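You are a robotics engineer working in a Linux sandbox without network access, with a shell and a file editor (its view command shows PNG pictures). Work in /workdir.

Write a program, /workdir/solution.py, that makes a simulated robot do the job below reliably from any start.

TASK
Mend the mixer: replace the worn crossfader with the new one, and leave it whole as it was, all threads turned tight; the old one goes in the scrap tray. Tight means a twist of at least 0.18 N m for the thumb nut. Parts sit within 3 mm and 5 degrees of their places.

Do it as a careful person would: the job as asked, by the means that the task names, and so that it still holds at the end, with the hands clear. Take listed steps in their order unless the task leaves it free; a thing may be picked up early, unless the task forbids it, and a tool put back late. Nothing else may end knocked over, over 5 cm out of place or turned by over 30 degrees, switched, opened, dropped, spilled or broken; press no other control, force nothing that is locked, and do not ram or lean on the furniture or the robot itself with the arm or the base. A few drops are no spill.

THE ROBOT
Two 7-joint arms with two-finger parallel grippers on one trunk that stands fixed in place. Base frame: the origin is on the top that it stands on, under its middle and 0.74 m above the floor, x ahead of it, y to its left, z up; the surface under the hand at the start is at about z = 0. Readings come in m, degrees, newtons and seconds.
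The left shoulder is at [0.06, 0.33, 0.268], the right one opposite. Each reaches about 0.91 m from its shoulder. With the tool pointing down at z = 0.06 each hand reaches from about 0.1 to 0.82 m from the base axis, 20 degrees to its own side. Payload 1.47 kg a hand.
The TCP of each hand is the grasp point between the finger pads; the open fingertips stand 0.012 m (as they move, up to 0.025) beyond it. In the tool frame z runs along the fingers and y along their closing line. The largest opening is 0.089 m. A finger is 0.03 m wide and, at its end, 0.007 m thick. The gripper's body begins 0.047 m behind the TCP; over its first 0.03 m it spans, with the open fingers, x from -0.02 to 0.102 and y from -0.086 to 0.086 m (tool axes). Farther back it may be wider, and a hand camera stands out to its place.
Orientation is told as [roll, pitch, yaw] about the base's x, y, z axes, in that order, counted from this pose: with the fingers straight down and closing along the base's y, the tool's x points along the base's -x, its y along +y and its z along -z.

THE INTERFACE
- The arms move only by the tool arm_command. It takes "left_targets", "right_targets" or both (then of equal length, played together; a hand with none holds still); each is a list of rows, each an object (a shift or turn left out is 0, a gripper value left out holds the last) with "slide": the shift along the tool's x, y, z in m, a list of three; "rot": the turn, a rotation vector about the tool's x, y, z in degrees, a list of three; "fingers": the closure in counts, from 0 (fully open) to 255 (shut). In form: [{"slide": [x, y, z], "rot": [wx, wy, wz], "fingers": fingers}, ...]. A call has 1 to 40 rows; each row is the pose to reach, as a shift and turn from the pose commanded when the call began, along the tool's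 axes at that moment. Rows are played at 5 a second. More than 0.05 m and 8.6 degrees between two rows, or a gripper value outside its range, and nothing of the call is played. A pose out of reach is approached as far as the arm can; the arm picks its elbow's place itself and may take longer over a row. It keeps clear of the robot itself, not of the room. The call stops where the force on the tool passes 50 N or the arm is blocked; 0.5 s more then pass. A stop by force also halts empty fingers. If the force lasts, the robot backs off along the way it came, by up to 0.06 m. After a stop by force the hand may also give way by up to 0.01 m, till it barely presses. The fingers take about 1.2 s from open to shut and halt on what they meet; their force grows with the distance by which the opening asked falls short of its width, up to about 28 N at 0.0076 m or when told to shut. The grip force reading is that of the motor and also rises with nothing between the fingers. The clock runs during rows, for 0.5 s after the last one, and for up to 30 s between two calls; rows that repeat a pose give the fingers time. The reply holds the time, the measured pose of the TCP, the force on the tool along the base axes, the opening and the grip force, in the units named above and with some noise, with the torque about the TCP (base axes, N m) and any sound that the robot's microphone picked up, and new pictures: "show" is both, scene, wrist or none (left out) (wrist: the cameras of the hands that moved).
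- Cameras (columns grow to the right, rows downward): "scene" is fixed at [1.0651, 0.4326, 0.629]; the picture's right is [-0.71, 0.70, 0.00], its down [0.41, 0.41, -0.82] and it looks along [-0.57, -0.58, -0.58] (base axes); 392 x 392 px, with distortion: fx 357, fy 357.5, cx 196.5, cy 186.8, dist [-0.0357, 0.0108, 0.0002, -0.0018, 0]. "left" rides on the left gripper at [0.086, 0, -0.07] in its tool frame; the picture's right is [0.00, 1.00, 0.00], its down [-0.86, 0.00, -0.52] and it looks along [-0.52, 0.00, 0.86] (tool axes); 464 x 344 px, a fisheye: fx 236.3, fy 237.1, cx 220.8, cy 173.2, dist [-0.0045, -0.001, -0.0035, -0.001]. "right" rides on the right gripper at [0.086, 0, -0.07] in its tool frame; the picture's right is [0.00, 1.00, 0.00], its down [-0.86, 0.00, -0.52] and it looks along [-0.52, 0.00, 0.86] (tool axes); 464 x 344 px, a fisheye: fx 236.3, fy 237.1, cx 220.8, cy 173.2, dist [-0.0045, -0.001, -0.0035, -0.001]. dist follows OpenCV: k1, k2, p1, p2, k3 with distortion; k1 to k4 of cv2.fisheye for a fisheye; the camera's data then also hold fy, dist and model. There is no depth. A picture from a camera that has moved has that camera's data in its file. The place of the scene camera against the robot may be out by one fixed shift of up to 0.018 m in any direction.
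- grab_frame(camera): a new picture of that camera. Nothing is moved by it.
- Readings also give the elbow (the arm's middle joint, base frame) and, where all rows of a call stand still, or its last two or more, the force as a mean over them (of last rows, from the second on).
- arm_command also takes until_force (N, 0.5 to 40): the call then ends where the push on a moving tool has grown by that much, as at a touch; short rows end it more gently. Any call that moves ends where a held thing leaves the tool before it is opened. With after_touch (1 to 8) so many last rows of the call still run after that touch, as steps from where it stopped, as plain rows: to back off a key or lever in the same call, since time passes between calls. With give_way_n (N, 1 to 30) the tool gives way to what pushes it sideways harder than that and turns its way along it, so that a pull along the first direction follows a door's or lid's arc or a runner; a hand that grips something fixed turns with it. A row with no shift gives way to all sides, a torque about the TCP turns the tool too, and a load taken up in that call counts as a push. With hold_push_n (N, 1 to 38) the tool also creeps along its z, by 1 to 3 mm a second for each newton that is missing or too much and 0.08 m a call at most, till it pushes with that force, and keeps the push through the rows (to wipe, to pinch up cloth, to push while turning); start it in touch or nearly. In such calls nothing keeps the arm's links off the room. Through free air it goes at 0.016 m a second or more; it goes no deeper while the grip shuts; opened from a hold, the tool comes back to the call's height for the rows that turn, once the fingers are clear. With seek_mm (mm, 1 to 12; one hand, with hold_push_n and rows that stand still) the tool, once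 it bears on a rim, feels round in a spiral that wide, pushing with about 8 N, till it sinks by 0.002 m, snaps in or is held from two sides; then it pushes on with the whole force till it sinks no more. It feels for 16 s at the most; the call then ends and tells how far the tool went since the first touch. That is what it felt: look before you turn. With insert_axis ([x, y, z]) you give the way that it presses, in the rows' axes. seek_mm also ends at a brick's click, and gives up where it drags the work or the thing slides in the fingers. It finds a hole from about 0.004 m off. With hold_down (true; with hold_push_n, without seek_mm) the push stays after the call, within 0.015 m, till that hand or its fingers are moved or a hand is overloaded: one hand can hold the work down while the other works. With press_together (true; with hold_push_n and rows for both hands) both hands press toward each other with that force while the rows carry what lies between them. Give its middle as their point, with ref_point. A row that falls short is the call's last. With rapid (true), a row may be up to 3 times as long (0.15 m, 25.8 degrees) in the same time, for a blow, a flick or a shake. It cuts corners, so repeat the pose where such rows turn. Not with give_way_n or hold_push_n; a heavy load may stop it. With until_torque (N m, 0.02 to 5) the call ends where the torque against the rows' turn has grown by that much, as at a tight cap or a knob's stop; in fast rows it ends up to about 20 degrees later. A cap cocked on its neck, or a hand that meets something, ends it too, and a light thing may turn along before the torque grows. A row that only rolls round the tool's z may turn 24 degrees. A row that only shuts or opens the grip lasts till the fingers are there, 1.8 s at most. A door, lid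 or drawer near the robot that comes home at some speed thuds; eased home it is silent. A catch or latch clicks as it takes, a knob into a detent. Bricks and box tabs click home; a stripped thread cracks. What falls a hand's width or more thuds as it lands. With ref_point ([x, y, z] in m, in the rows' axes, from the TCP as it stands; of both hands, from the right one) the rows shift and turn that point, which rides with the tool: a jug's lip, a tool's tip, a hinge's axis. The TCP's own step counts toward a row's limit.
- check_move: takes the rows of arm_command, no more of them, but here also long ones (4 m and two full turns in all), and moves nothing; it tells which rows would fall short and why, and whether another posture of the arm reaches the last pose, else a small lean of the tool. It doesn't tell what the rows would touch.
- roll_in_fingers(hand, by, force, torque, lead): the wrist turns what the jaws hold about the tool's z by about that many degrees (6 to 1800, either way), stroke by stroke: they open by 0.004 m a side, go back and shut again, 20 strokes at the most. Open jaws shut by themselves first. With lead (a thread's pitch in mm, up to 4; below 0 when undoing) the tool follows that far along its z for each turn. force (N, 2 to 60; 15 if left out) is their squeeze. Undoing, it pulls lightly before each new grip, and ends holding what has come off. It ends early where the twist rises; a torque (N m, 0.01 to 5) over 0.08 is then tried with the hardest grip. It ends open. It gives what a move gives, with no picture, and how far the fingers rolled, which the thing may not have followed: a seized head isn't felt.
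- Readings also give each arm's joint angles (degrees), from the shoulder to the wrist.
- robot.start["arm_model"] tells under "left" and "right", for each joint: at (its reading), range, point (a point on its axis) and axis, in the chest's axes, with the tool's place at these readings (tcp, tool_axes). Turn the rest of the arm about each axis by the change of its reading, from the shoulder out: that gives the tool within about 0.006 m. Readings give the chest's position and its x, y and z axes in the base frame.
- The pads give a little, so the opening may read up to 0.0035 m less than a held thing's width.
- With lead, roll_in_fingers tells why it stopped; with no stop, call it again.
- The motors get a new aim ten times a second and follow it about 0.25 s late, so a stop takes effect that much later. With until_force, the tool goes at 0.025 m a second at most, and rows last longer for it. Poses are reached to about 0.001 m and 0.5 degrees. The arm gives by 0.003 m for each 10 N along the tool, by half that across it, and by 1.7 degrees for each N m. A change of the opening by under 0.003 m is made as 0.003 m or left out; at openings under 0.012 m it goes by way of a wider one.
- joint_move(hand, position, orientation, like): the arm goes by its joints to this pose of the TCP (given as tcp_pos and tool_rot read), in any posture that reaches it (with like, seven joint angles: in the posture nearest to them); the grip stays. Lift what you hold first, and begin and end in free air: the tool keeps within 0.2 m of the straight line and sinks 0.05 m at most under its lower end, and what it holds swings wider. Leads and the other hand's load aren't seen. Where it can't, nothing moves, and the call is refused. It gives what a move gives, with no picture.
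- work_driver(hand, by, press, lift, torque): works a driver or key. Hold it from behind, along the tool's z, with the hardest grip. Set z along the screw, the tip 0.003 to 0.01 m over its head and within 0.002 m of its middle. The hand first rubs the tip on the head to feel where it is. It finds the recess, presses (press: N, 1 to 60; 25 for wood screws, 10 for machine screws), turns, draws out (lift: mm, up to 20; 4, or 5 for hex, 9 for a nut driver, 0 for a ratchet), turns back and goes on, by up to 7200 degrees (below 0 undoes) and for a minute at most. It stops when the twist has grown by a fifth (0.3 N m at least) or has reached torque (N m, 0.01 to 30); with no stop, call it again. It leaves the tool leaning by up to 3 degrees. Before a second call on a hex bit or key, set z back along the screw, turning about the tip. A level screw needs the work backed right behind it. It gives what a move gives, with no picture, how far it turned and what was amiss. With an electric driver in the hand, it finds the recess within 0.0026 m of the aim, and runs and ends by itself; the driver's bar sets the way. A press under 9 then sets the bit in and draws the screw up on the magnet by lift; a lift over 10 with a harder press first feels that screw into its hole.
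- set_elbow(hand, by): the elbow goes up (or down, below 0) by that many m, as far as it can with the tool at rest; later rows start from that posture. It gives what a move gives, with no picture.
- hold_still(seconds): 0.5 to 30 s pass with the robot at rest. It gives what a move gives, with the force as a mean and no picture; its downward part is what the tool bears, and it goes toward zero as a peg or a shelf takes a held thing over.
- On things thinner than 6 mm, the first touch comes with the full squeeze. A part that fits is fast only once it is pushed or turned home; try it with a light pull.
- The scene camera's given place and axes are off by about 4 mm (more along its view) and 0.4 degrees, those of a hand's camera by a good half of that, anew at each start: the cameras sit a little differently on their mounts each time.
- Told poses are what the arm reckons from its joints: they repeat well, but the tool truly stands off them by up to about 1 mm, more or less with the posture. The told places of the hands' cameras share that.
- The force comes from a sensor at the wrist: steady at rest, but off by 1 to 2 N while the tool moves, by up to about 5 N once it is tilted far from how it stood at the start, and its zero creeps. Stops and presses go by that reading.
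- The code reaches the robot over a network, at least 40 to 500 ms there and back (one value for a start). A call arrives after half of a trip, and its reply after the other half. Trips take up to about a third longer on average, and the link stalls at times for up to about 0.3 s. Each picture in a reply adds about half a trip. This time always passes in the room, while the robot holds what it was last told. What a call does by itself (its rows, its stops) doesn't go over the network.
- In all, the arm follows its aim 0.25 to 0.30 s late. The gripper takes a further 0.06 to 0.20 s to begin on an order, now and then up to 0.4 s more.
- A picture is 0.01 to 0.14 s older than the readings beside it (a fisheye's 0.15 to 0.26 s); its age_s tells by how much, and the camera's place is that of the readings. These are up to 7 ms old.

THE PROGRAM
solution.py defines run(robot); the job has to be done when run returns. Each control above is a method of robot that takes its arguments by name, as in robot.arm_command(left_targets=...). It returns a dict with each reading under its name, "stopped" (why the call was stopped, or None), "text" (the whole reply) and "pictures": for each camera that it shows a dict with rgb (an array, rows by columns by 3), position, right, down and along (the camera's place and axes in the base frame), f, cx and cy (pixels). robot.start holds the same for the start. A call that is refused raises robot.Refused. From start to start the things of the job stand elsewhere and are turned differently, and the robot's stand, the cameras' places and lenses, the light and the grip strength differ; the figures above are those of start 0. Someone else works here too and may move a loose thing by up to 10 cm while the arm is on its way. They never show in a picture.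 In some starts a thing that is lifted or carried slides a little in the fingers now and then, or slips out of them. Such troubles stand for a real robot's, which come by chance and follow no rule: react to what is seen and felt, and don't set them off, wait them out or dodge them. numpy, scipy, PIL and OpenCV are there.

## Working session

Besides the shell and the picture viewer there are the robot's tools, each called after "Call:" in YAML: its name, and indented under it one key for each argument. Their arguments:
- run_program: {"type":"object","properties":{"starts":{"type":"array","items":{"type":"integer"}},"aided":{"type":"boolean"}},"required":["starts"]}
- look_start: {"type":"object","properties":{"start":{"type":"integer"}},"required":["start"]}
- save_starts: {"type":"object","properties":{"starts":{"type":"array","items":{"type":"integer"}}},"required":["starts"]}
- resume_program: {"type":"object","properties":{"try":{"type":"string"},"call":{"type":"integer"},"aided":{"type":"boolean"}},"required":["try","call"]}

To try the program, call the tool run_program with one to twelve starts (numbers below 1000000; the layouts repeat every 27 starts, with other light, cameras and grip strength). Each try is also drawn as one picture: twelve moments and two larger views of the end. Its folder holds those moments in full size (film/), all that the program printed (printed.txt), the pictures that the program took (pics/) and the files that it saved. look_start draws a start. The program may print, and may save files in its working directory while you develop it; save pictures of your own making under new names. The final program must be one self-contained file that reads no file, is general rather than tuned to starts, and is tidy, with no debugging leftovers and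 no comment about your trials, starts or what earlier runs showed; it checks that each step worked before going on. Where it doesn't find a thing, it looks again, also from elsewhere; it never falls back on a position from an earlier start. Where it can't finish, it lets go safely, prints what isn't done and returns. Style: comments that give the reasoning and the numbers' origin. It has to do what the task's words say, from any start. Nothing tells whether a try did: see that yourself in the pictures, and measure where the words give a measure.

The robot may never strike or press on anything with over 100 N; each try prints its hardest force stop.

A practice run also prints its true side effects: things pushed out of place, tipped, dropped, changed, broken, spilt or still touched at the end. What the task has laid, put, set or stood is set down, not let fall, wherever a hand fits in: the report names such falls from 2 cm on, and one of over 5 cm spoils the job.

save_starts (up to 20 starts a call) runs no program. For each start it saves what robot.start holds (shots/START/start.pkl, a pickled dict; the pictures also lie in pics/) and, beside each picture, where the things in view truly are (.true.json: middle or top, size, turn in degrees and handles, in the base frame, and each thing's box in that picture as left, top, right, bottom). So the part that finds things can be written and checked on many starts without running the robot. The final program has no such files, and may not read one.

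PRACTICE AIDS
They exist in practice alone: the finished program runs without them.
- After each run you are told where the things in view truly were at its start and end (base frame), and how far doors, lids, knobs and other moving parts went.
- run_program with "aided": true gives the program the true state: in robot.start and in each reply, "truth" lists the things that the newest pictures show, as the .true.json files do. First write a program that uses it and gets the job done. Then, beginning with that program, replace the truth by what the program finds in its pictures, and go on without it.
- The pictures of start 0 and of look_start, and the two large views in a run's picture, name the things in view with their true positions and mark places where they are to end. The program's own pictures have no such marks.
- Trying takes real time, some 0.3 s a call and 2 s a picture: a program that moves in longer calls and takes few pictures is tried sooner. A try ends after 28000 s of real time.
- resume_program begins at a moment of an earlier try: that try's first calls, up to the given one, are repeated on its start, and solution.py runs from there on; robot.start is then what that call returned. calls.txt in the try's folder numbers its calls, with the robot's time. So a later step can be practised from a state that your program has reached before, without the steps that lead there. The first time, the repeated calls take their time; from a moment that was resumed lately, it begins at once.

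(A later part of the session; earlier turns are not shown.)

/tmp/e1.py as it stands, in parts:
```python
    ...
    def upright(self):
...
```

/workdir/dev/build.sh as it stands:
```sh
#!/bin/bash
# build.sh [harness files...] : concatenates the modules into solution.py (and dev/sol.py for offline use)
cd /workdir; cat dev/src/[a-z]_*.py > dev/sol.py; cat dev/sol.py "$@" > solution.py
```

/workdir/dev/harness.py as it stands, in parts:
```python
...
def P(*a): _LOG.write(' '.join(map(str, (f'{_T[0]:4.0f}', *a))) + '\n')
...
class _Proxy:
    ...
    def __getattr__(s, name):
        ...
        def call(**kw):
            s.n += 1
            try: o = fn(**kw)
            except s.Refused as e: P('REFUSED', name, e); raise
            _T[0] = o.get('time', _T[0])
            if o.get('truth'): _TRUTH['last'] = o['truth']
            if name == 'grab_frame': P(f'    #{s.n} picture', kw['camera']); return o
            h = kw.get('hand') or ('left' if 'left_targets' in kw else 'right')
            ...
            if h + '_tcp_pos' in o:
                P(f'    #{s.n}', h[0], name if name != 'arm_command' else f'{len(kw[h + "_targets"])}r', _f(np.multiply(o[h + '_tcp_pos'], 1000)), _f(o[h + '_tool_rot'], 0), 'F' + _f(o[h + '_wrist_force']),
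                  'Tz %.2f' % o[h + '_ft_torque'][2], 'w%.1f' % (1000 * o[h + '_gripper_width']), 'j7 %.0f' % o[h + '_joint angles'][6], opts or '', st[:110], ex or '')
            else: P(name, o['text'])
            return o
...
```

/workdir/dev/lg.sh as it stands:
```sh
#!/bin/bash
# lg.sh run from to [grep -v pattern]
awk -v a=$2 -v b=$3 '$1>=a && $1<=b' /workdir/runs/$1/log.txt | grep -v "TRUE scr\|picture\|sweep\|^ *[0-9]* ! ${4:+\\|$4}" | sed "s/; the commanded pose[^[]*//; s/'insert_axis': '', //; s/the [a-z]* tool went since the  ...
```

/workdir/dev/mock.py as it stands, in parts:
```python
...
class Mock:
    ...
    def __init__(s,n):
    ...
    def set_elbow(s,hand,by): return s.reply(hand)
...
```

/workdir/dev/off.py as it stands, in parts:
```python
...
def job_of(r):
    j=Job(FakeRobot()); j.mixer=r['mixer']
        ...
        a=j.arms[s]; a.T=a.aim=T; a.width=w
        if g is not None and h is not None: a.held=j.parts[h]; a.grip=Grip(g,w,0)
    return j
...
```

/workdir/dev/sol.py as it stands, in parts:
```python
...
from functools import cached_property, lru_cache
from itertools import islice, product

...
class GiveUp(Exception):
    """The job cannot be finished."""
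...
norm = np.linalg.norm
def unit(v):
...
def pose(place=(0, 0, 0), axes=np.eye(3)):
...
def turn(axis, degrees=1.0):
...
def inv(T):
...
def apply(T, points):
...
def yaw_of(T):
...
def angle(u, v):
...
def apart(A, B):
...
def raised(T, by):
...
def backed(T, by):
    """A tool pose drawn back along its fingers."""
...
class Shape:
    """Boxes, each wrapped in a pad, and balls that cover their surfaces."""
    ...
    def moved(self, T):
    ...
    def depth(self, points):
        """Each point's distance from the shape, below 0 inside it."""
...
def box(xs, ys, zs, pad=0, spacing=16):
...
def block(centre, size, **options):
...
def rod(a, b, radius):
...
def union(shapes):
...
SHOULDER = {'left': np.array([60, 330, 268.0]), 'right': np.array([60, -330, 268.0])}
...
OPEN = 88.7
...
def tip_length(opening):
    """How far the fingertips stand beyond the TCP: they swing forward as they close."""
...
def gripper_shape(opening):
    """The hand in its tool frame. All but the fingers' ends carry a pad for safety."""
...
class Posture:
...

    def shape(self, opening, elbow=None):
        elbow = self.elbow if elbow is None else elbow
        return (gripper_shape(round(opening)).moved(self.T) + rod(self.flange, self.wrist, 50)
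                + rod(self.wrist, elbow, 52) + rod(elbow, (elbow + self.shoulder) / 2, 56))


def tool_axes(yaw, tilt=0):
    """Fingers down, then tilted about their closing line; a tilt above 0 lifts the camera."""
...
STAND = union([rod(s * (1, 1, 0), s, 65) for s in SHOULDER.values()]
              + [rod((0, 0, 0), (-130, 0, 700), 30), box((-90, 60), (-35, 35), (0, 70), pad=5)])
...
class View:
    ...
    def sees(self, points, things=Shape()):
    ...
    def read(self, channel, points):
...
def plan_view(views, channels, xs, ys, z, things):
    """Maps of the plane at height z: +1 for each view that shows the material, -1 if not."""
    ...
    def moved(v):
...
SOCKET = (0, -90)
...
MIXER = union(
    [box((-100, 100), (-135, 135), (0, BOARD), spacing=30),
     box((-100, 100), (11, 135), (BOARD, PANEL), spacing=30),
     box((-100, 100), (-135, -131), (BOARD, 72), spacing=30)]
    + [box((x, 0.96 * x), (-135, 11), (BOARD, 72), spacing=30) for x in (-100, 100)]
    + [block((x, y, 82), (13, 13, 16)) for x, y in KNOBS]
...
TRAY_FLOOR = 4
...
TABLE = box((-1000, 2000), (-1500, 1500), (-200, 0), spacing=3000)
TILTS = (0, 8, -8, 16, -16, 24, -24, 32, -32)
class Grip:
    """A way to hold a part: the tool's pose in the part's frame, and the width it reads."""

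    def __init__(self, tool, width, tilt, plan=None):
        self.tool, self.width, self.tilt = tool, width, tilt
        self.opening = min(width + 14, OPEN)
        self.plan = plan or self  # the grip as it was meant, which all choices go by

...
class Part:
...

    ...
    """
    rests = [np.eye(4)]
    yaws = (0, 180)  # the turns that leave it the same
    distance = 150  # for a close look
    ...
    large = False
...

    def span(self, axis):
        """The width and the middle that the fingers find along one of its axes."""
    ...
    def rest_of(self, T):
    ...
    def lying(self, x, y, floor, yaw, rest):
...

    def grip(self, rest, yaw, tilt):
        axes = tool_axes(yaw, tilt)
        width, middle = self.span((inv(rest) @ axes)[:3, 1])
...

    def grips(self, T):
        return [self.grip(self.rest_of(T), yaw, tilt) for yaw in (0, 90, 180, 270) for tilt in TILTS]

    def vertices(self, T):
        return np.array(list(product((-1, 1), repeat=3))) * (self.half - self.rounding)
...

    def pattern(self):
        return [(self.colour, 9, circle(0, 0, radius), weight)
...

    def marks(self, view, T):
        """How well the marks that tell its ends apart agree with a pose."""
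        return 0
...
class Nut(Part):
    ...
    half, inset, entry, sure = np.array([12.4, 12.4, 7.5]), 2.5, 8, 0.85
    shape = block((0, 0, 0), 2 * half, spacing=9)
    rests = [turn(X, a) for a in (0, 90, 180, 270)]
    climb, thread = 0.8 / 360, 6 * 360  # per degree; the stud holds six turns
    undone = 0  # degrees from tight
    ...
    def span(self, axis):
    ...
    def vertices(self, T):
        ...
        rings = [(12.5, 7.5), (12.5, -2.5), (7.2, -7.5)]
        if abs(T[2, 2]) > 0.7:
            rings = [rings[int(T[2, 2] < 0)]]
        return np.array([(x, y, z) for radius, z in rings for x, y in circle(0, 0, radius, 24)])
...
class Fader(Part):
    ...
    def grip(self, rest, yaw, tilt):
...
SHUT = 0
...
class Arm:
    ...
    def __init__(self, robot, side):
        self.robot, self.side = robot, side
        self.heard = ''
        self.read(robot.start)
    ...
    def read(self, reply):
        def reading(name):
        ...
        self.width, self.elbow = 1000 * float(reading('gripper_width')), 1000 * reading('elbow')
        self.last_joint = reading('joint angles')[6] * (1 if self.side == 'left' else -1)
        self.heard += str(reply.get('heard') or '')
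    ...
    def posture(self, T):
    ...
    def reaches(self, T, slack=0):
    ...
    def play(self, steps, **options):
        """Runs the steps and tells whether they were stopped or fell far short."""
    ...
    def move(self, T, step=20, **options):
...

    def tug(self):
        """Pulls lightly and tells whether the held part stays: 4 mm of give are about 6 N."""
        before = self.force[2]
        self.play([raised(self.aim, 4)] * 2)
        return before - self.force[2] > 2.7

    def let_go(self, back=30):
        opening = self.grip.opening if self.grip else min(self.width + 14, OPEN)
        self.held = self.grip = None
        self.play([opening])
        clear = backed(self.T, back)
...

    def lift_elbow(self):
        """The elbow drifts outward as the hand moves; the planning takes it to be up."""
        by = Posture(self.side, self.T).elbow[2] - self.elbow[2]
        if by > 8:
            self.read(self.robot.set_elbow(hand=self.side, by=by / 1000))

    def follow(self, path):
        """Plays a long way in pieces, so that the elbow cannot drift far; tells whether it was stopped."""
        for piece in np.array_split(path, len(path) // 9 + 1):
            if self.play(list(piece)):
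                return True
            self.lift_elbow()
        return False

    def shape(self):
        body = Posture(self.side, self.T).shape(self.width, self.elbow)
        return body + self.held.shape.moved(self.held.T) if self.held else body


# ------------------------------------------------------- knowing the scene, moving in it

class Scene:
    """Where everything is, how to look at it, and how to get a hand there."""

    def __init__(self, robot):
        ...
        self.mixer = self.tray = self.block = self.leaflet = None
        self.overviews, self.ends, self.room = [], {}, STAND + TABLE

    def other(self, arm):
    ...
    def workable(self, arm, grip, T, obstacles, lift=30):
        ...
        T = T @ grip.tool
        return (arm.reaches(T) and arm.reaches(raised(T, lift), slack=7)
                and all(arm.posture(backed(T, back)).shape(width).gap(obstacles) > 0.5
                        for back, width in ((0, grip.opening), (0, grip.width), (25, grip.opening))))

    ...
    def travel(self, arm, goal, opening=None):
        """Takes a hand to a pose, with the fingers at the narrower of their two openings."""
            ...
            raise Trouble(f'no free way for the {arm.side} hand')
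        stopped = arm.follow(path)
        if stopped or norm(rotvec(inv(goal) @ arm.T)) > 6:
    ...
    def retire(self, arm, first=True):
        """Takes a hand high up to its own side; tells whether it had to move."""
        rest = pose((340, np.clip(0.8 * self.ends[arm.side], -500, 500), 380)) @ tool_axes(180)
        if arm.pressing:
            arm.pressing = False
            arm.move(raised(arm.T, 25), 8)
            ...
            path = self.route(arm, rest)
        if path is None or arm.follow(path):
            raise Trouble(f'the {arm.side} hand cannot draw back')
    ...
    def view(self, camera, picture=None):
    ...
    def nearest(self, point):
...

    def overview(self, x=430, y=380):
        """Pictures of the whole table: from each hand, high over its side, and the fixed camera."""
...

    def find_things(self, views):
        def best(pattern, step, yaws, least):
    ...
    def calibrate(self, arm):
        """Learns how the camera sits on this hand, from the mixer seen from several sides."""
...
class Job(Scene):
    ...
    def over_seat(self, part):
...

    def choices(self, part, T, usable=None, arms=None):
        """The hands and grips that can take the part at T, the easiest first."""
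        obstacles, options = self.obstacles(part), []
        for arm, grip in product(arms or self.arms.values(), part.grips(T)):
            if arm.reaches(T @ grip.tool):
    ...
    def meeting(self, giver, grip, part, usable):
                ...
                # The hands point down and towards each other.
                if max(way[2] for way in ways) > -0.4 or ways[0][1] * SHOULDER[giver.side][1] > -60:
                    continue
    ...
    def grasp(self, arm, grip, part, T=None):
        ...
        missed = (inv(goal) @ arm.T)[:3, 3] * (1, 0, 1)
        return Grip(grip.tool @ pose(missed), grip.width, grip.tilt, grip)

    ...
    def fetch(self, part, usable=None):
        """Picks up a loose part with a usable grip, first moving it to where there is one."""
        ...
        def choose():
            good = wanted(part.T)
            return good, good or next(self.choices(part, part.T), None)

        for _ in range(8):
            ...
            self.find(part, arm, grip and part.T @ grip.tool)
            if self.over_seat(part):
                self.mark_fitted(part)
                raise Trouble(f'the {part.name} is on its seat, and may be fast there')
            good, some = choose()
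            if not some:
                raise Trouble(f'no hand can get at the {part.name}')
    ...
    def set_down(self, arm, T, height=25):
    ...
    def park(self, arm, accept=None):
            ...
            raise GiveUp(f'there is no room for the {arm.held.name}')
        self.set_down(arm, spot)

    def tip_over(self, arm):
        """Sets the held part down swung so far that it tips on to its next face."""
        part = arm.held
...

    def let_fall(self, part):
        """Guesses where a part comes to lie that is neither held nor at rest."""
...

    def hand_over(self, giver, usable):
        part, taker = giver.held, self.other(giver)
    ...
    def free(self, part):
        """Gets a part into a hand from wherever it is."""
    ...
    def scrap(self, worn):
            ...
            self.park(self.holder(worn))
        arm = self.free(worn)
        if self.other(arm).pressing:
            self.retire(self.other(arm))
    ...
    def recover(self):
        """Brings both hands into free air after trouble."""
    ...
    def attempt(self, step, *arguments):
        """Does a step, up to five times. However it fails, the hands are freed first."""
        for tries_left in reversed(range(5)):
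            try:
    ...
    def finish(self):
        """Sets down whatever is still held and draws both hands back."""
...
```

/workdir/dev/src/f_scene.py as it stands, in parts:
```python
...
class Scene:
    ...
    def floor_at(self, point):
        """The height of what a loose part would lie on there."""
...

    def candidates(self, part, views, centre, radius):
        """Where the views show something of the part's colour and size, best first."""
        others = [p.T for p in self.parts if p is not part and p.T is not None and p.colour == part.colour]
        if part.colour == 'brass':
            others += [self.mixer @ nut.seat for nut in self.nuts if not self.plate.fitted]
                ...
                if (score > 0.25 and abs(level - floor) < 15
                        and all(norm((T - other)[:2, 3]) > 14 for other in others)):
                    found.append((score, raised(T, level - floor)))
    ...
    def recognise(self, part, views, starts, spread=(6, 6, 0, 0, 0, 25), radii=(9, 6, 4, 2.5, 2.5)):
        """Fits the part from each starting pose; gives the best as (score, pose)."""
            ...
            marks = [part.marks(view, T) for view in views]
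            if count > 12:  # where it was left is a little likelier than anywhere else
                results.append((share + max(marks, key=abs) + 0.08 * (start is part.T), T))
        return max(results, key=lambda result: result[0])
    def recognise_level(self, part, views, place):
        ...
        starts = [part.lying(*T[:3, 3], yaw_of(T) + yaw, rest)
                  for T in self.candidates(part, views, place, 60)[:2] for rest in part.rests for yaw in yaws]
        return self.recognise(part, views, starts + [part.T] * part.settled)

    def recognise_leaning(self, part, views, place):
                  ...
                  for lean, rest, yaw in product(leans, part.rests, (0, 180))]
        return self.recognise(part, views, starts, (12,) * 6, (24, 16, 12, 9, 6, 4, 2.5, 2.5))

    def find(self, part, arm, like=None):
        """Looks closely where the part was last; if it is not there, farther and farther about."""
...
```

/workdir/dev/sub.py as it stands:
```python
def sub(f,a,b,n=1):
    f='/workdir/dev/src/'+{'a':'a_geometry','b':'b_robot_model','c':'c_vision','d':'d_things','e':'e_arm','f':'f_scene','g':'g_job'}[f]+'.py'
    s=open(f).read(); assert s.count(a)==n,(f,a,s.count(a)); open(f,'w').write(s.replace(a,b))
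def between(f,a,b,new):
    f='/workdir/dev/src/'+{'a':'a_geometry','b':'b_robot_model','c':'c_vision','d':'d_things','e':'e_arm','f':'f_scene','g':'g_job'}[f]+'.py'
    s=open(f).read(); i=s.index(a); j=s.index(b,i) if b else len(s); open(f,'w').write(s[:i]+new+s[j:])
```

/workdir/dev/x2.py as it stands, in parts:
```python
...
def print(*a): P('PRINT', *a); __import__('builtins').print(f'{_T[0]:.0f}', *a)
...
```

```bash
cd /workdir && W=150 dev/lg.sh 022_start72 1000 1115 " r set_el\| l set_el\| view \|(661 520\| [4-9]r .*j7 [-0-9]* *$" | head -80
```

```text
1000 #492 l 1r (598.4 322.4 57.2) (0 -8 -114) F(0.6 -0.7 -0.5) Tz -0.03 w0.0 j7 54 
1000 > recover
1001 #493 l 1r (598.4 322.4 57.2) (0 -8 -114) F(0.7 -0.6 -0.5) Tz -0.03 w30.9 j7 54 
1002 #494 l 3r (601.1 325.8 88.0) (0 -8 -114) F(0.8 -0.7 -0.6) Tz -0.04 w30.9 j7 55 
1002 PRINT Trying again: the channel fader cap slipped from the fingers
1002 > push_on channel fader cap
1002 > fetch channel fader cap function
1002 > find channel fader cap left (597.5 320.4 28.2) yaw 65.8 up (0.00 0.00 -1.00)
1004 #495 l 3r (603.7 333.0 99.3) (0 0 -114) F(0.7 -1.2 -0.7) Tz -0.01 w30.9 j7 62 
1004 recognise channel fader cap 0 starts 0.00 None
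1004 TRUE channel fader cap (590 321 7) 81.0 90
1004 recognise channel fader cap 48 starts 0.82 (590.2 320.7 7.0) yaw 82.6 up (0.00 1.00 0.00)
1004 TRUE channel fader cap (590 321 7) 81.0 90
1009 recognise channel fader cap 48 starts 0.83 (590.3 320.5 7.0) yaw 81.3 up (-0.00 1.00 0.00)
1009 TRUE channel fader cap (590 321 7) 81.0 90
1009 > grasp left grip(w17 (0.0 21.2 0.0) z(0.00 -1.00 -0.00)) channel fader cap
1017 #502 l 7r (591.0 320.9 28.8) (0 -0 -99) F(0.9 -0.5 -0.6) Tz -0.01 w30.9 j7 76 {'until_force': 6} 
1018 #503 l 1r (591.0 320.9 28.9) (0 -0 -99) F(0.7 -0.7 -0.5) Tz -0.01 w16.8 j7 76 
1018 grasped grip(w17 (0.5 21.9 0.0) z(0.00 -1.00 -0.00))
1020 #504 l 3r (590.9 320.1 53.9) (0 -0 -99) F(0.6 -0.8 -0.5) Tz -0.02 w16.8 j7 77 
1020 > park left function
1020 > set_down left (590.0 530.0 7.0) yaw 81.3 up (0.00 1.00 0.00)
1027 #507 l 13r (591.0 530.4 28.9) (0 0 -99) F(0.6 -0.7 0.2) Tz -0.01 w16.8 j7 53 {'until_force': 3.5} row 11: TOUCH
1028 #508 l 1r (591.0 530.4 28.8) (0 0 -99) F(0.7 -0.8 -0.3) Tz -0.01 w31.3 j7 53 
1029 #509 l 3r (591.0 530.6 58.7) (0 0 -99) F(0.7 -0.7 -0.3) Tz -0.02 w31.3 j7 54 
1029 > find channel fader cap left (598.3 528.8 32.3) yaw -8.7 up (-0.53 -0.00 -0.85)
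1034 recognise channel fader cap 1 starts 1.12 (590.6 529.8 7.0) yaw 81.2 up (0.00 1.00 0.00)
1034 TRUE channel fader cap (591 530 7) 81.0 90
1034 > grasp left grip(w22 (-0.0 25.3 7.3) z(0.00 -0.85 -0.53)) channel fader cap
1034 > recover
1035 #513 l 1r (577.3 532.0 108.2) (0 -32 171) F(1.3 -0.6 -0.4) Tz -0.04 w45.1 j7 -24 
1036 #514 l 3r (593.3 529.5 134.1) (0 -32 171) F(1.3 -0.6 -0.5) Tz -0.05 w45.1 j7 -24 
1036 PRINT Trying again: no free way for the left hand
1036 > push_on channel fader cap
1036 > fetch channel fader cap function
1036 > find channel fader cap left (590.6 529.8 28.2) yaw 81.2 up (0.00 -0.00 -1.00)
1041 recognise channel fader cap 1 starts 0.61 (591.3 530.4 7.0) yaw 83.3 up (-0.00 1.00 0.00)
1041 TRUE channel fader cap (591 530 7) 81.0 90
1041 recognise channel fader cap 49 starts 0.61 (591.3 530.4 7.0) yaw 83.3 up (-0.00 1.00 0.00)
1041 TRUE channel fader cap (591 530 7) 81.0 90
1047 recognise channel fader cap 49 starts 0.69 (591.2 530.7 7.0) yaw 82.7 up (0.00 1.00 0.00)
1047 TRUE channel fader cap (591 530 7) 81.0 90
1047 > grasp left grip(w17 (0.0 21.2 0.0) z(0.00 -1.00 -0.00)) channel fader cap
1050 #522 l 1r (612.8 517.8 73.7) (-0 0 -30) F(0.8 -0.6 -0.4) Tz -0.02 w31.3 j7 122 
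1055 #525 l 7r (591.2 530.0 27.9) (-0 -0 -97) F(0.8 -0.6 -0.2) Tz -0.01 w31.3 j7 58 {'until_force': 6} 
1057 #526 l 1r (591.2 530.0 27.8) (-0 -0 -97) F(0.7 -0.7 -0.2) Tz -0.01 w17.2 j7 58 
1057 grasped grip(w17 (-0.7 20.8 0.0) z(0.00 -1.00 -0.00))
1058 #527 l 3r (591.1 530.3 53.2) (-0 -0 -97) F(0.8 -0.9 -0.7) Tz -0.02 w17.2 j7 58 
1058 > park left function
1058 > set_down left (590.0 540.0 7.0) yaw 37.8 up (0.00 1.00 0.00)
1064 #529 l 13r (589.7 539.4 28.0) (0 -0 -142) F(0.8 -0.8 0.2) Tz -0.01 w17.2 j7 16 {'until_force': 3.5} row 10: TOUCH
1065 #530 l 1r (589.7 539.4 27.9) (0 -0 -142) F(0.8 -0.7 -0.2) Tz -0.02 w31.3 j7 16 
1066 #531 l 3r (589.4 539.2 58.2) (0 0 -142) F(0.6 -0.7 -0.4) Tz -0.02 w31.3 j7 16 
1066 > find channel fader cap left (594.7 534.0 32.3) yaw -52.2 up (-0.53 -0.00 -0.85)
1071 recognise channel fader cap 1 starts 1.01 (590.2 538.9 7.0) yaw 39.5 up (-0.00 1.00 0.00)
1071 TRUE channel fader cap (590 540 7) 38.0 90
1071 > grasp left grip(w22 (-0.0 25.3 7.3) z(0.00 -0.85 -0.53)) channel fader cap
1073 #536 l 1r (606.2 519.1 60.9) (0 -32 129) F(1.1 -0.3 -0.8) Tz 0.04 w35.9 j7 -45 
1075 #537 l 7r (594.1 533.4 31.8) (0 -32 129) F(1.0 -0.2 -0.7) Tz 0.04 w35.9 j7 -44 {'until_force': 6} 
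1076 #538 l 1r (594.0 533.5 33.0) (0 -32 129) F(0.8 -0.4 -0.1) Tz 0.02 w22.1 j7 -44 
1076 grasped grip(w22 (-0.0 26.0 6.6) z(0.00 -0.85 -0.53))
1078 #539 l 3r (594.2 533.2 57.6) (0 -32 129) F(0.8 -0.5 -0.4) Tz 0.01 w22.1 j7 -46 
1078 > set_down left (600.0 550.0 19.9) yaw -157.4 up (-0.00 0.10 0.99)
1089 #544 l 13r (609.5 527.1 27.3) (-0 52 -68) F(1.0 -0.2 -1.0) Tz 0.08 w22.1 j7 130 {'until_force': 3.5} row 10: TOUCH
1090 #545 l 1r (609.5 527.1 27.3) (-0 52 -68) F(0.8 -0.4 -1.3) Tz 0.07 w36.3 j7 130 
1091 #546 l 3r (618.6 505.1 45.8) (-0 52 -68) F(0.6 -0.1 -1.5) Tz 0.05 w36.3 j7 129 
1091 > find channel fader cap left (599.9 550.4 28.1) yaw 22.6 up (0.00 0.00 -1.00)
1096 recognise channel fader cap 0 starts 0.00 None
1096 TRUE channel fader cap (603 540 7) -165.0 90
1096 recognise channel fader cap 48 starts 0.82 (602.3 540.4 7.0) yaw 14.4 up (0.00 1.00 0.00)
1096 TRUE channel fader cap (603 540 7) -165.0 90
1102 recognise channel fader cap 48 starts 0.64 (540.9 481.1 7.0) yaw 115.2 up (0.00 -1.00 -0.00)
1102 TRUE channel fader cap (603 540 7) -165.0 90
1102 > grasp left grip(w22 (0.0 -21.3 -0.0) z(0.00 1.00 0.00)) channel fader cap
1109 #555 l 7r (540.8 480.1 27.3) (-0 0 -155) F(0.6 -0.4 -0.3) Tz -0.01 w36.3 j7 14 {'until_force': 6} 
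1111 #556 l 1r (541.0 480.2 27.7) (-0 0 -155) F(0.7 -0.6 0.1) Tz -0.01 w14.1 j7 14 
1111 > recover
1112 #557 l 1r (541.0 480.2 27.7) (-0 0 -155) F(0.6 -0.6 0.0) Tz -0.01 w28.3 j7 14 
1113 #558 l 3r (540.5 479.4 58.1) (-0 0 -155) F(0.8 -0.6 -0.2) Tz -0.01 w28.3 j7 13 
1113 PRINT Stopped: the fingers did not close on the channel fader cap. Not done: put a channel fader cap back; put a channel fader cap back; put a cr
```

```bash
cd /workdir && cp -r dev/src dev/bak/src022 && python3 - <<'EOF'
import sys; sys.path.insert(0,'dev')
from sub import *
# ---- elbow
sub('b','''        elbow = self.elbow if elbow is None else elbow
        return (gripper_shape(round(opening)).moved(self.T) + rod(self.flange, self.wrist, 50)
                + rod(self.wrist, elbow, 52) + rod(elbow, (elbow + self.shoulder) / 2, 56))
''','''        """The elbow is 245 mm broad. Where it leans back, it also drifts sideways by as much."""
        elbow = self.elbow if elbow is None else elbow
        ahead = unit((self.wrist - self.shoulder) * (1, 1, 0))
        across = (70 + max((self.shoulder - elbow) @ ahead, 0)) * ahead[[1, 0, 2]] * (1, -1, 0)
        return union([gripper_shape(round(opening)).moved(self.T), rod(self.flange, self.wrist, 50),
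                      rod(self.wrist, elbow, 52), rod(elbow - across, elbow + across, 52),
                      rod(elbow, (elbow + self.shoulder) / 2, 56)])
''')
between('e','    def lift_elbow','    def shape','''    def lift_elbow(self):
        """The elbow drifts outward as the hand moves; the planning takes it to be up."""
        by = self.posture(self.T).elbow[2] - self.elbow[2]
        if by > 6:
            self.read(self.robot.set_elbow(hand=self.side, by=by / 1000))

    def follow(self, path, wall):
        """Plays a long way in pieces and tells whether it was stopped.

        The elbow drifts by up to 25 mm a row, so the nearer the wall, the shorter the pieces.
        """
        while path:
            self.lift_elbow()
            count = int(np.clip((wall - abs(self.elbow[1]) - 125) / 25, 2, 10))
            if self.play(path[:count]):
                return True
            path = path[count:]
        self.lift_elbow()
        return False

''')
sub('f','''        stopped = arm.follow(path)''','''        stopped = arm.follow(path, self.walls[arm.side])''')
sub('f','''        if path is None or arm.follow(path):''','''        if path is None or arm.follow(path, self.walls[arm.side]):''')
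sub('f','''        self.overviews, self.ends, self.room = [], {}, STAND + TABLE
''','''        self.overviews = [self.view(name, picture) for name, picture in robot.start['pictures'].items()]
        self.walls, self.room = {}, STAND + TABLE
        self.find_walls(self.overviews)
''')
sub('f','''        """Takes a hand high up to its own side; tells whether it had to move."""
        rest = pose((340, np.clip(0.8 * self.ends[arm.side], -500, 500), 380)) @ tool_axes(180)
''','''        """Takes a hand high up to its own side; tells whether it had to move."""
        y = min(self.walls[arm.side] - 150, 500) * arm.sign
        rest = pose((480, y, HIGH)) @ tool_axes(180)
''')
between('f','    def overview','    def find_things','''    def overview(self, y=360):
        """Pictures of the whole table: from each hand, high over its side, and the fixed camera."""
        views = []
        for arm in self.arms.values():
            if not arm.held:
                self.travel(arm, pose((570, arm.sign * y, HIGH)) @ tool_axes(180 - arm.sign * 10, 22), OPEN)
                views.append(self.view(arm.side))
        return views + [self.view('scene')]

    def survey(self):
        """Finds all that stands on the table, to a centimetre or so."""
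        for arm in self.arms.values():
            x, y, z = arm.aim[:3, 3]
            arm.move(pose((np.clip(480 - x, 0, 60), 0, max(HIGH - z, 0))) @ arm.aim, 40)
            arm.move(pose((max(x, 480), np.clip(y, -420, 420), max(z, HIGH)), arm.aim[:3, :3]), 40)
        for y in (360, 160, 260):
            self.overviews = self.overviews[-9:] + self.overview(y)
            if self.find_things(self.overviews):
                first = self.nearest(apply(self.mixer, (*SOCKET, 0)))
                self.calibrate(first)
                return self.calibrate(self.other(first))
        raise GiveUp('the mixer, the tray and the new crossfader were not all to be seen')

    def find_walls(self, views):
        """70 mm beyond each end of the table is a wall, evenly shaded, or another table."""
        for side, arm in self.arms.items():
            ys = np.arange(460, 1000, 10)
            votes = plan_view(views, ['table'], np.arange(150, 650, 20), arm.sign * ys, 0, Shape())
            end = ys[np.cumsum(votes['table'].sum(0)).argmax()]
            beyond = np.array(list(product(range(0, 900, 30), [arm.sign * (end + 70)], range(0, 300, 20))))
            shades = np.concatenate([view.read('shade', beyond)[view.sees(beyond)] for view in views])
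            varied = len(shades) > 20 and np.ptp(np.percentile(shades, (10, 90))) > 0.6
            self.walls[side] = end + (300 if varied else 50)
            self.room += box((-1000, 2000), arm.sign * np.array([end + 50, 2000]),
                             (0, 250 if varied else 2000), spacing=3000)

''')
sub('f','''class Scene:
''','''HIGH = 380  # a hand at this height passes over the leaflet, the tallest thing on the table


class Scene:
''')
sub('e','''        self.robot, self.side = robot, side
''','''        self.robot, self.side, self.sign = robot, side, 1 if side == 'left' else -1
''')
sub('e','''reading('joint angles')[6] * (1 if self.side == 'left' else -1)''','''reading('joint angles')[6] * self.sign''')
sub('g','''ways[0][1] * SHOULDER[giver.side][1] > -60''','''ways[0][1] * giver.sign > -0.18''')
# ---- tug
between('e','    def tug','    def let_go','''    def tug(self):
        """Pulls lightly and tells whether the held part stays: 4 mm of give are 4 to 6 N."""
        before = self.force[2]
        for _ in range(2):
            self.play([raised(self.aim, 4)] * 2)
            if not 1.5 < before - self.force[2] < 4.5:  # else it is in doubt, and pulls further
                break
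        return before - self.force[2] >= 4.5

''')
# ---- approach consistent with workable
sub('f','''        return (arm.reaches(T) and arm.reaches(raised(T, lift), slack=7)
''','''        return (arm.reaches(T) and all(arm.reaches(U, slack=7) for U in (raised(T, lift), backed(T, 34)))
''')
sub('f','''(25, grip.opening)))''','''(34, grip.opening)))''')
EOF
grep -n "ends\b" dev/src/*.py dev/*.py | head -20
```

```text
dev/src/b_robot_model.py:11:FOLDED, REACH = 138, 632  # shoulder to wrist; near its ends, 125 and 649, the arm follows poorly
dev/src/b_robot_model.py:23:    """The hand in its tool frame. All but the fingers' ends carry a pad for safety."""
dev/src/d_things.py:151:        """How well the marks that tell its ends apart agree with a pose."""
dev/src/e_arm.py:91:            # yields. Where nothing bends the arm, that pose is the one it stands at.
dev/src/e_arm.py:123:        The arm bends like a spring of 1.2 to 3.3 N a millimetre, and in doing so also pushes
dev/src/f_scene.py:81:                gap = room(poses[-1])  # near its ends a way cannot have more room than they have
dev/src/f_scene.py:82:                if gap < min([12] + [there - 3 for end, there in ends if apart(poses[-1], end) < 45]):
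dev/src/f_scene.py:92:        ends = [(T, room(T)) for T in (start, goal)]
dev/src/f_scene.py:93:        if ends[1][1] < 0:
dev/src/f_scene.py:100:        # Else branches grow from both ends, backwards and upwards, until two can be joined.
dev/mock.py:29:        job.find_ends(rob.views)
dev/sol.py:177:FOLDED, REACH = 138, 632  # shoulder to wrist; near its ends, 125 and 649, the arm follows poorly
dev/sol.py:189:    """The hand in its tool frame. All but the fingers' ends carry a pad for safety."""
dev/sol.py:637:        """How well the marks that tell its ends apart agree with a pose."""
dev/sol.py:830:            # yields. Where nothing bends the arm, that pose is the one it stands at.
dev/sol.py:862:        The arm bends like a spring of 1.2 to 3.3 N a millimetre, and in doing so also pushes
dev/sol.py:930:        self.overviews, self.ends, self.room = [], {}, STAND + TABLE
dev/sol.py:985:                gap = room(poses[-1])  # near its ends a way cannot have more room than they have
dev/sol.py:986:                if gap < min([12] + [there - 3 for end, there in ends if apart(poses[-1], end) < 45]):
dev/sol.py:996:        ends = [(T, room(T)) for T in (start, goal)]
```

```bash
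cd /workdir && python3 - <<'EOF'
import sys; sys.path.insert(0,'dev')
from sub import *
sub('f','self.overviews = self.overviews[-9:] + self.overview(y)','self.overviews += self.overview(y)')
sub('d','''    def __init__(self, tool, width, tilt, plan=None):
        self.tool, self.width, self.tilt = tool, width, tilt
        self.opening = min(width + 14, OPEN)
''','''    def __init__(self, tool, width, tilt, opening, plan=None):
        self.tool, self.width, self.tilt, self.opening = tool, width, tilt, min(opening, OPEN)
''')
sub('d','''    rests = [np.eye(4)]
''','''    rests, leans = [np.eye(4)], []  # how it can be set down, and how else it may come to lie
''')
between('d','''    def grip(self, rest, yaw, tilt):
        axes''','    def vertices','''    def advance(self, rest):
        """Tilted, the 30 mm wide finger dips a corner; moved on by this, it covers more."""
        return 12

    def grip(self, rest, yaw, tilt, shift=None):
        """With a shift, for cramped places, the fingers open less and stand that far aside."""
        axes, lean = tool_axes(yaw, tilt), np.sin(np.radians(tilt))
        width, middle = self.span((inv(rest) @ axes)[:3, 1])
        low = self.inset - np.abs(rest[2, :3]) @ self.half + 15 * abs(lean)
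        aside = shift or self.advance(rest) * lean
        tip = apply(rest, middle) + Z * low + aside * tool_axes(yaw)[:3, 0]
        return Grip(inv(rest) @ backed(pose(tip) @ axes, tip_length(width)), width, tilt,
                    width + (14 if shift is None else 8))

    def grip_yaws(self, T):
        return 0, 90, 180, 270

    def grips(self, T, shifts=(None,)):
        """A tilted finger's raised corner would miss the part, so it is never shifted over it."""
        return [self.grip(self.rest_of(T), yaw, tilt, shift)
                for yaw, tilt, shift in product(self.grip_yaws(T), TILTS, shifts) if tilt * (shift or 0) >= -80]

''')
sub('d','''    def marks(self, view, T):
        """A white line''','''    def advance(self, rest):
        """Held by the finger's middle, it has the least way to fall once it is swung upright."""
        return 12 * (rest[2, 2] > 0.7)

    def marks(self, view, T):
        """A white line''')
sub('d','''    shape = block((0, 0, 0), 2 * half, spacing=9)
    rests = [turn(X, a) for a in (0, 90, 180, 270)]
''','''    shape = block((0, 0, 2.5), (24.8, 24.8, 10), spacing=9) + block((0, 0, -5), (14.4, 14.4, 5))
    rests = [turn(X, a) for a in (0, 90, 180, 270)]
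    leans = [turn(X, 38), turn(X, -38)]  # on the rims of both disc and collar
''')
between('d','''    def grips(self, T):
        if abs(T[2, 2]) < 0.7:''','    def span','''    def advance(self, rest):
        return 13 * (abs(rest[2, 2]) > 0.7)  # on its edge it is tall enough

    def grip_yaws(self, T):
        return range(0, 360, 30 if abs(T[2, 2]) > 0.7 else 90)

''')
sub('d','''        if abs(T[2, 2]) > 0.7:
            rings =''','''        if abs(T[2, 2]) > 0.9:
            rings =''')
sub('d','''    def grips(self, T):
        return [self.grip(np.eye(4), yaw, tilt) for yaw in (90, 270) for tilt in TILTS]
''','''    def grip_yaws(self, T):
        return 90, 270
''')
between('d','''    def grip(self, rest, yaw, tilt):
        grip = super()''','    def pattern','''    def grip(self, rest, yaw, tilt, shift=None):
        grip = super().grip(rest, yaw, tilt, shift)
        if grip.width == 40.5:  # the fingers go deeper, for the thin lever, and keep between the pins
            grip = super().grip(rest, yaw, tilt, shift and 0)
            grip.tool = inv(rest) @ raised(rest @ grip.tool, -3)
        return grip

''')
sub('g','''    def choices(self, part, T, usable=None, arms=None):''','''    def choices(self, part, T, usable=None, shifts=(None,)):''')
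sub('g','''product(arms or self.arms.values(), part.grips(T)):''','''product(self.arms.values(), part.grips(T, shifts)):''')
sub('g','''grip.width, grip.tilt, grip)''','''grip.width, grip.tilt, grip.opening, grip)''')
sub('g','''            return good, good or next(self.choices(part, part.T), None)
''','''            others = (self.choices(part, part.T, shifts=shifts) for shifts in ([None], [0], [-10, 10]))
            return good, good or next(chain(*others), None)
''')
sub('a','from itertools import islice, product','from itertools import chain, islice, product')
sub('g','for tries_left in reversed(range(5)):','for tries_left in reversed(range(7)):')
sub('g','up to five times','up to seven times')
# ---- recognition
sub('f','''        others = [p.T for p in self.parts if p is not part and p.T is not None and p.colour == part.colour]
''','''        others = [p.T for p in self.parts if p is not part and p.T is not None and not p.large]
''')
sub('f','''                        and all(norm((T - other)[:2, 3]) > 14 for other in others)):''','''                        and (part.large or all(norm((T - other)[:2, 3]) > 12 for other in others))):''')
sub('f','''            if count > 12:  # where it was left is a little likelier than anywhere else
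''','''            if count > (30 if part.large else 12):  # where it was left is a little likelier
''')
sub('f','''for rest in part.rests for yaw in yaws]
        return self.recognise(part, views, starts + [part.T] * part.settled)''','''
                  for rest, yaw in product(part.rests + part.leans, yaws)]
        return self.recognise(part, views, starts + [part.T] * part.settled)'''.replace('\n','\n',1).lstrip(' '))
sub('f','''        return self.recognise(part, views, starts, (12,) * 6, (24, 16, 12, 9, 6, 4, 2.5, 2.5))
''','''        score, T = self.recognise(part, views, starts, (12,) * 6, (24, 16, 12, 9, 6, 4, 2.5, 2.5))
        if T is None or (MIXER.moved(self.mixer) + TABLE).depth(T[None, :3, 3])[0] < -3:
            return 0, None
        level = self.fallen(part, T)
        return score, level if apart(T, level) < 6 and angle(T[2, :3], level[2, :3]) < 12 else T
''')
sub('f','''    def candidates(self''','''    def fallen(self, part, T):
        """Where a part would come to lie from T, if it did not bounce."""
        rest = part.rest_of(T)
        return part.lying(*T[:2, 3], self.floor_at(T[:3, 3]), yaw_of(T @ inv(rest)), rest)

    def candidates(self''')
between('g','    def let_fall','    def hand_over','')
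sub('g','''                self.set_down(arm, spot)
                return self.let_fall(part)
''','''                self.set_down(arm, spot)
                part.T, part.settled = self.fallen(part, part.T), False
                return
''')
sub('g','''                if self.over_seat(part):
                    part.T, part.settled = self.mixer @ part.seat, True
                else:
                    self.let_fall(part)
''','''                part.settled = self.over_seat(part)
                part.T = self.mixer @ part.seat if part.settled else self.fallen(part, part.T)
''')
sub('g','''        arm = self.free(worn)
        if self.other(arm).pressing:''','''        if not worn.fitted:
            self.find(worn, self.nearest(worn.T[:3, 3]))
            if self.floor_at(worn.T[:3, 3]) == TRAY_FLOOR and worn.T[2, 3] < 23:
                return
        arm = self.free(worn)
        if self.other(arm).pressing:''')
EOF
sed -i 's/\[:2\] $/[:2]/' dev/src/f_scene.py; grep -n -A6 "def recognise_level" dev/src/f_scene.py
sed -i 's/job.find_ends(rob.views)//; s/for arm in job.arms.values(): arm.move(raised(arm.aim,max(380.*/for arm in job.arms.values(): arm.move(pose((max(arm.aim[0,3],480),np.clip(arm.aim[1,3],-420,420),380),arm.aim[:3,:3]),40)/' dev/mock.py
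sed -i 's/a.grip=Grip(g,w,0)/a.grip=Grip(g,w,0,w+14)/' dev/off.py
python3 - <<'EOF'
s=open('/workdir/dev/x2.py').read() if False else None
h=open('/workdir/dev/harness.py').read()
if 'EL' not in h:
    h=h.replace("""'j7 %.0f' % o[h + '_joint angles'][6],""","""'j7 %.0f' % o[h + '_joint angles'][6], 'EL%.0f' % (1000 * o[h + '_elbow'][1]) if abs(o[h + '_elbow'][1]) > 0.39 else '',""")
    open('/workdir/dev/harness.py','w').write(h)
EOF
grep -c "EL%" dev/harness.py dev/x2.py; dev/build.sh; (time OMP_NUM_THREADS=1 timeout 570 python3 dev/mock.py) 2>&1 | cut -c1-200
```

```text
352:    def recognise_level(self, part, views, place):
353-        yaws = (0, 180) if part.large else (0, 45, 90, 135)
354-        starts = [part.lying(*T[:3, 3], yaw_of(T) + yaw, rest)
355-                  for T in self.candidates(part, views, place, 60)[:2]
356-                  for rest, yaw in product(part.rests + part.leans, yaws)]
357-        return self.recognise(part, views, starts + [part.T] * part.settled)
358-
dev/harness.py:1
dev/x2.py:0
1 ok 810s cpu 30 | h20(0,25) L|h35(0,55) L|L|<270> L|<270> L|L|h20(0,25) L|Re L @389,-279,89|L|<270> L|<270> L|L|L|L
0 ok 880s cpu 37 | h20(0,25) L|h35(0,55) L|h35(0,55) L|<270> L|<270> L|L|h20(0,25) L Re @460,-210,89|Re L @460,-209,90|L|<270> L|<270> L|L|L|L
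3 ok 903s cpu 32 | h20(-28,25) L|h35(-28,55) R|h35(85,55) L|<270> R|<270> L|L|h20(-28,25) L|R32x Re L @389,-279,90|L|<270> R|<270> L|L|R|L
2 ok 803s cpu 26 | h65(-40,-120) L|h35(-28,55) L|L|<270> L|<270> L|L|h20(-85,25) L|Re L @459,-209,90|L|<270> L|<270> L|L|L|L
4 ok 1095s cpu 30 | h20(-28,25) L8|h35(0,55) L8|L|<80> L24|<270> L|L|h20(-28,25) L8 Re @460,-279,90|Re L8 @460,-279,89|L|<80> L24|<270> L|L|L-8|L-8
5 ok 846s cpu 33 | h20(28,25) L|h35(28,25) L|h35(85,55) L|<270> L|<270> L|L|h20(28,25) L|R8x R8e L @669,-70,90|L|<270> L|<270> L|L|L|L
6 ok 836s cpu 30 | h20(-28,25) L|h35(-28,55) L|L|<270> R|<270> L|L|h20(-28,25) L|R16e L @460,279,90|L|<270> R|<270> L|L|L|L
7 ok 1121s cpu 32 | h20(0,25) L|h35(-85,55) L|h35(0,55) L|<110> L24|<270> L|L|h20(0,25) L Re @460,-210,90|R8e L @460,-280,90|L|<110> L24|<270> L|L|L|L
8 ok 796s cpu 29 | h20(-28,25) L|h35(0,55) L|L|<270> L|<270> L|L|h20(-28,25) L|R16e L @459,-279,90|L|<270> L|<270> L|L|L|L
9 ok 1030s cpu 31 | h20(-28,25) L8|h35(-85,55) L|h20(0,55) L|<120> L16|<270> L|L|h20(-28,25) L8|R8e L8 @529,279,90|L|<120> L16|<270> L|L|L|L-8
11 ok 843s cpu 33 | h20(-85,25) L|h35(-85,55) L|h35(0,55) L|<270> L|<270> L|L|h20(-85,25) L|R8e L @460,-280,89|L|<270> L|<270> L|L|L|L
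10 ok 1050s cpu 43 | h20(28,25) R|R|h35(28,55) R|<270> R|<120> R24|R|h20(28,25) R|R8e Le R @460,280,239|R|<270> R|<120> R24|R|R|R
13 ok 837s cpu 31 | h35(-28,25) L|h65(-85,-55) L|h35(0,55) L|<270> L|<270> L|L|h20(-85,25) L|R8e L @669,-140,90|L|<270> L|<270> L|L|L|L
12 ok 864s cpu 31 | h20(-28,25) L|h35(-28,55) L|L|<270> R|<270> L|L|h20(-28,25) L|R16x R8e L @530,280,90|L|<270> R|<270> L|L|L|L
15 ok 881s cpu 31 | h20(-28,25) L|h35(-28,55) L|L|<270> R|<270> L|L|h20(-28,25) L|R16x Re L @389,-280,90|L|<270> R|<270> L|L|L|L
14 ok 796s cpu 32 | h20(-28,25) L|h35(0,55) L|L|<270> L|<270> L|L|h20(28,25) L|R8e L @670,0,89|L|<270> L|<270> L|L|L|L
16 ok 804s cpu 29 | h65(-40,-120) L|L|L|<270> L|<270> L|L|h50(28,25) L|Re L @459,-210,89|L|<270> L|<270> L|L|R|L
18 ok 816s cpu 36 | h20(-28,25) L|h35(-28,55) L|L|<270> L|<270> L|L|h20(-28,25) L|Le R24 @460,279,239|L|<270> L|<270> L|L|L|L
19 ok 1134s cpu 32 | h20(0,25) L|h50(-28,25) R|h35(0,55) L|<120> R24|<270> L|R|h20(0,25) L Re @390,-280,90|Re L @390,-279,89|R|<120> R24|<270> L|L|R|L
20 ok 947s cpu 30 | h65(-40,-120) L|L|L|<270> L|<140> L16|L|h50(0,25) L|Le R16 @250,70,319|L|<270> L|<140> L16|L|L|L
21 ok 895s cpu 31 | h20(-28,25) L|h50(-28,25) L|L|<270> R|<270> L|L|h20(-85,25) L|R8x Re L @389,-279,90|L|<270> R|<270> L|L|L|L
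22 ok 850s cpu 48 | h20(-28,25) L|h35(-28,55) L|L|<270> R|<270> L|L|h20(-28,25) L|R16x Re L @460,-209,89|L|<270> R|<270> L|L|L|L
23 ok 812s cpu 26 | h20(28,25) L|h35(0,55) L|L|<270> L|<270> L|L|h20(28,25) L|R16e L @459,-280,89|L|<270> L|<270> L|L|L|L
24 ok 979s cpu 25 | h65(-40,-120) L|L|L|<270> L|<130> L24|L|h35(-85,25) L|Rx R8e L @459,280,90|L|<270> L|<130> L24|L|L|L
25 ok 1153s cpu 46 | h65(40,-120) L|h50(-40,-120) R|h50(40,-120) L|<270> L|<150> R-8|L|h20(28,25) R|L-32x L8e R @319,140,130|L|<270> L|<150> R-8|L|L|L
26 ok 784s cpu 32 | h65(-40,-120) L|L|L|<270> L|<270> L|L|h50(28,25) L|R16e L @459,-279,89|L|<270> L|<270> L|L|L|L

real	7m6.453s
user	13m59.217s
sys	0m2.299s
```

```bash
cd /workdir && cat > dev/x5.py <<'EOF'


# ---- drop drill: each small part is dropped several times on the way between its seat and the table
def _drill(robot):
    job = Job(robot); rng = np.random.default_rng(int(abs(robot.start['left_tcp_pos'][0]) * 1e4) + SEED)
    job.attempt(job.survey)
    def drop(part):
        arm = job.fetch(part); a, b = part.T[:3, 3].copy(), (job.mixer @ part.seat)[:3, 3]
        f = rng.uniform(0.1, 0.95); p = a + (b - a) * f; p[2] = rng.uniform(110, 135)
        job.travel(arm, pose(p - part.T[:3, 3]) @ arm.T)
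        P('PRINT INJECT drop', part.name, part.T[:3, 3].round())
        try: arm.play([min(arm.grip.width + 12, OPEN)]); arm.play([arm.aim] * 2); arm.play([SHUT])
        except Slipped: job.recover()
    for part in (job.caps[0], job.caps[1], job.nuts[0]):
        try:
            job.attempt(job.put_aside, part)
            for k in range(3):
                t0 = _T[0]; job.attempt(drop, part); job.attempt(job.put_aside, part)
                job.attempt(job.find, part, job.nearest(part.T[:3, 3]))
                t = min([t for t in _TRUTH['last'] if t['name'] == part.name], key=lambda t: norm(np.multiply(t['centre'], 1000) - part.T[:3, 3]))
                print('DRILL', part.name[:9], 'tilt', t['tilt'], 'off %.0f' % norm(np.multiply(t['centre'], 1000) - part.T[:3, 3]), '%.0fs' % (_T[0] - t0))
        except GiveUp as e:
            print('DRILL FAIL', part.name, e); job.finish()
    job.finish()
_run = _drill
SEED = 0
EOF
dev/build.sh dev/harness.py dev/x2.py dev/x5.py
```

```text
(no output)
```

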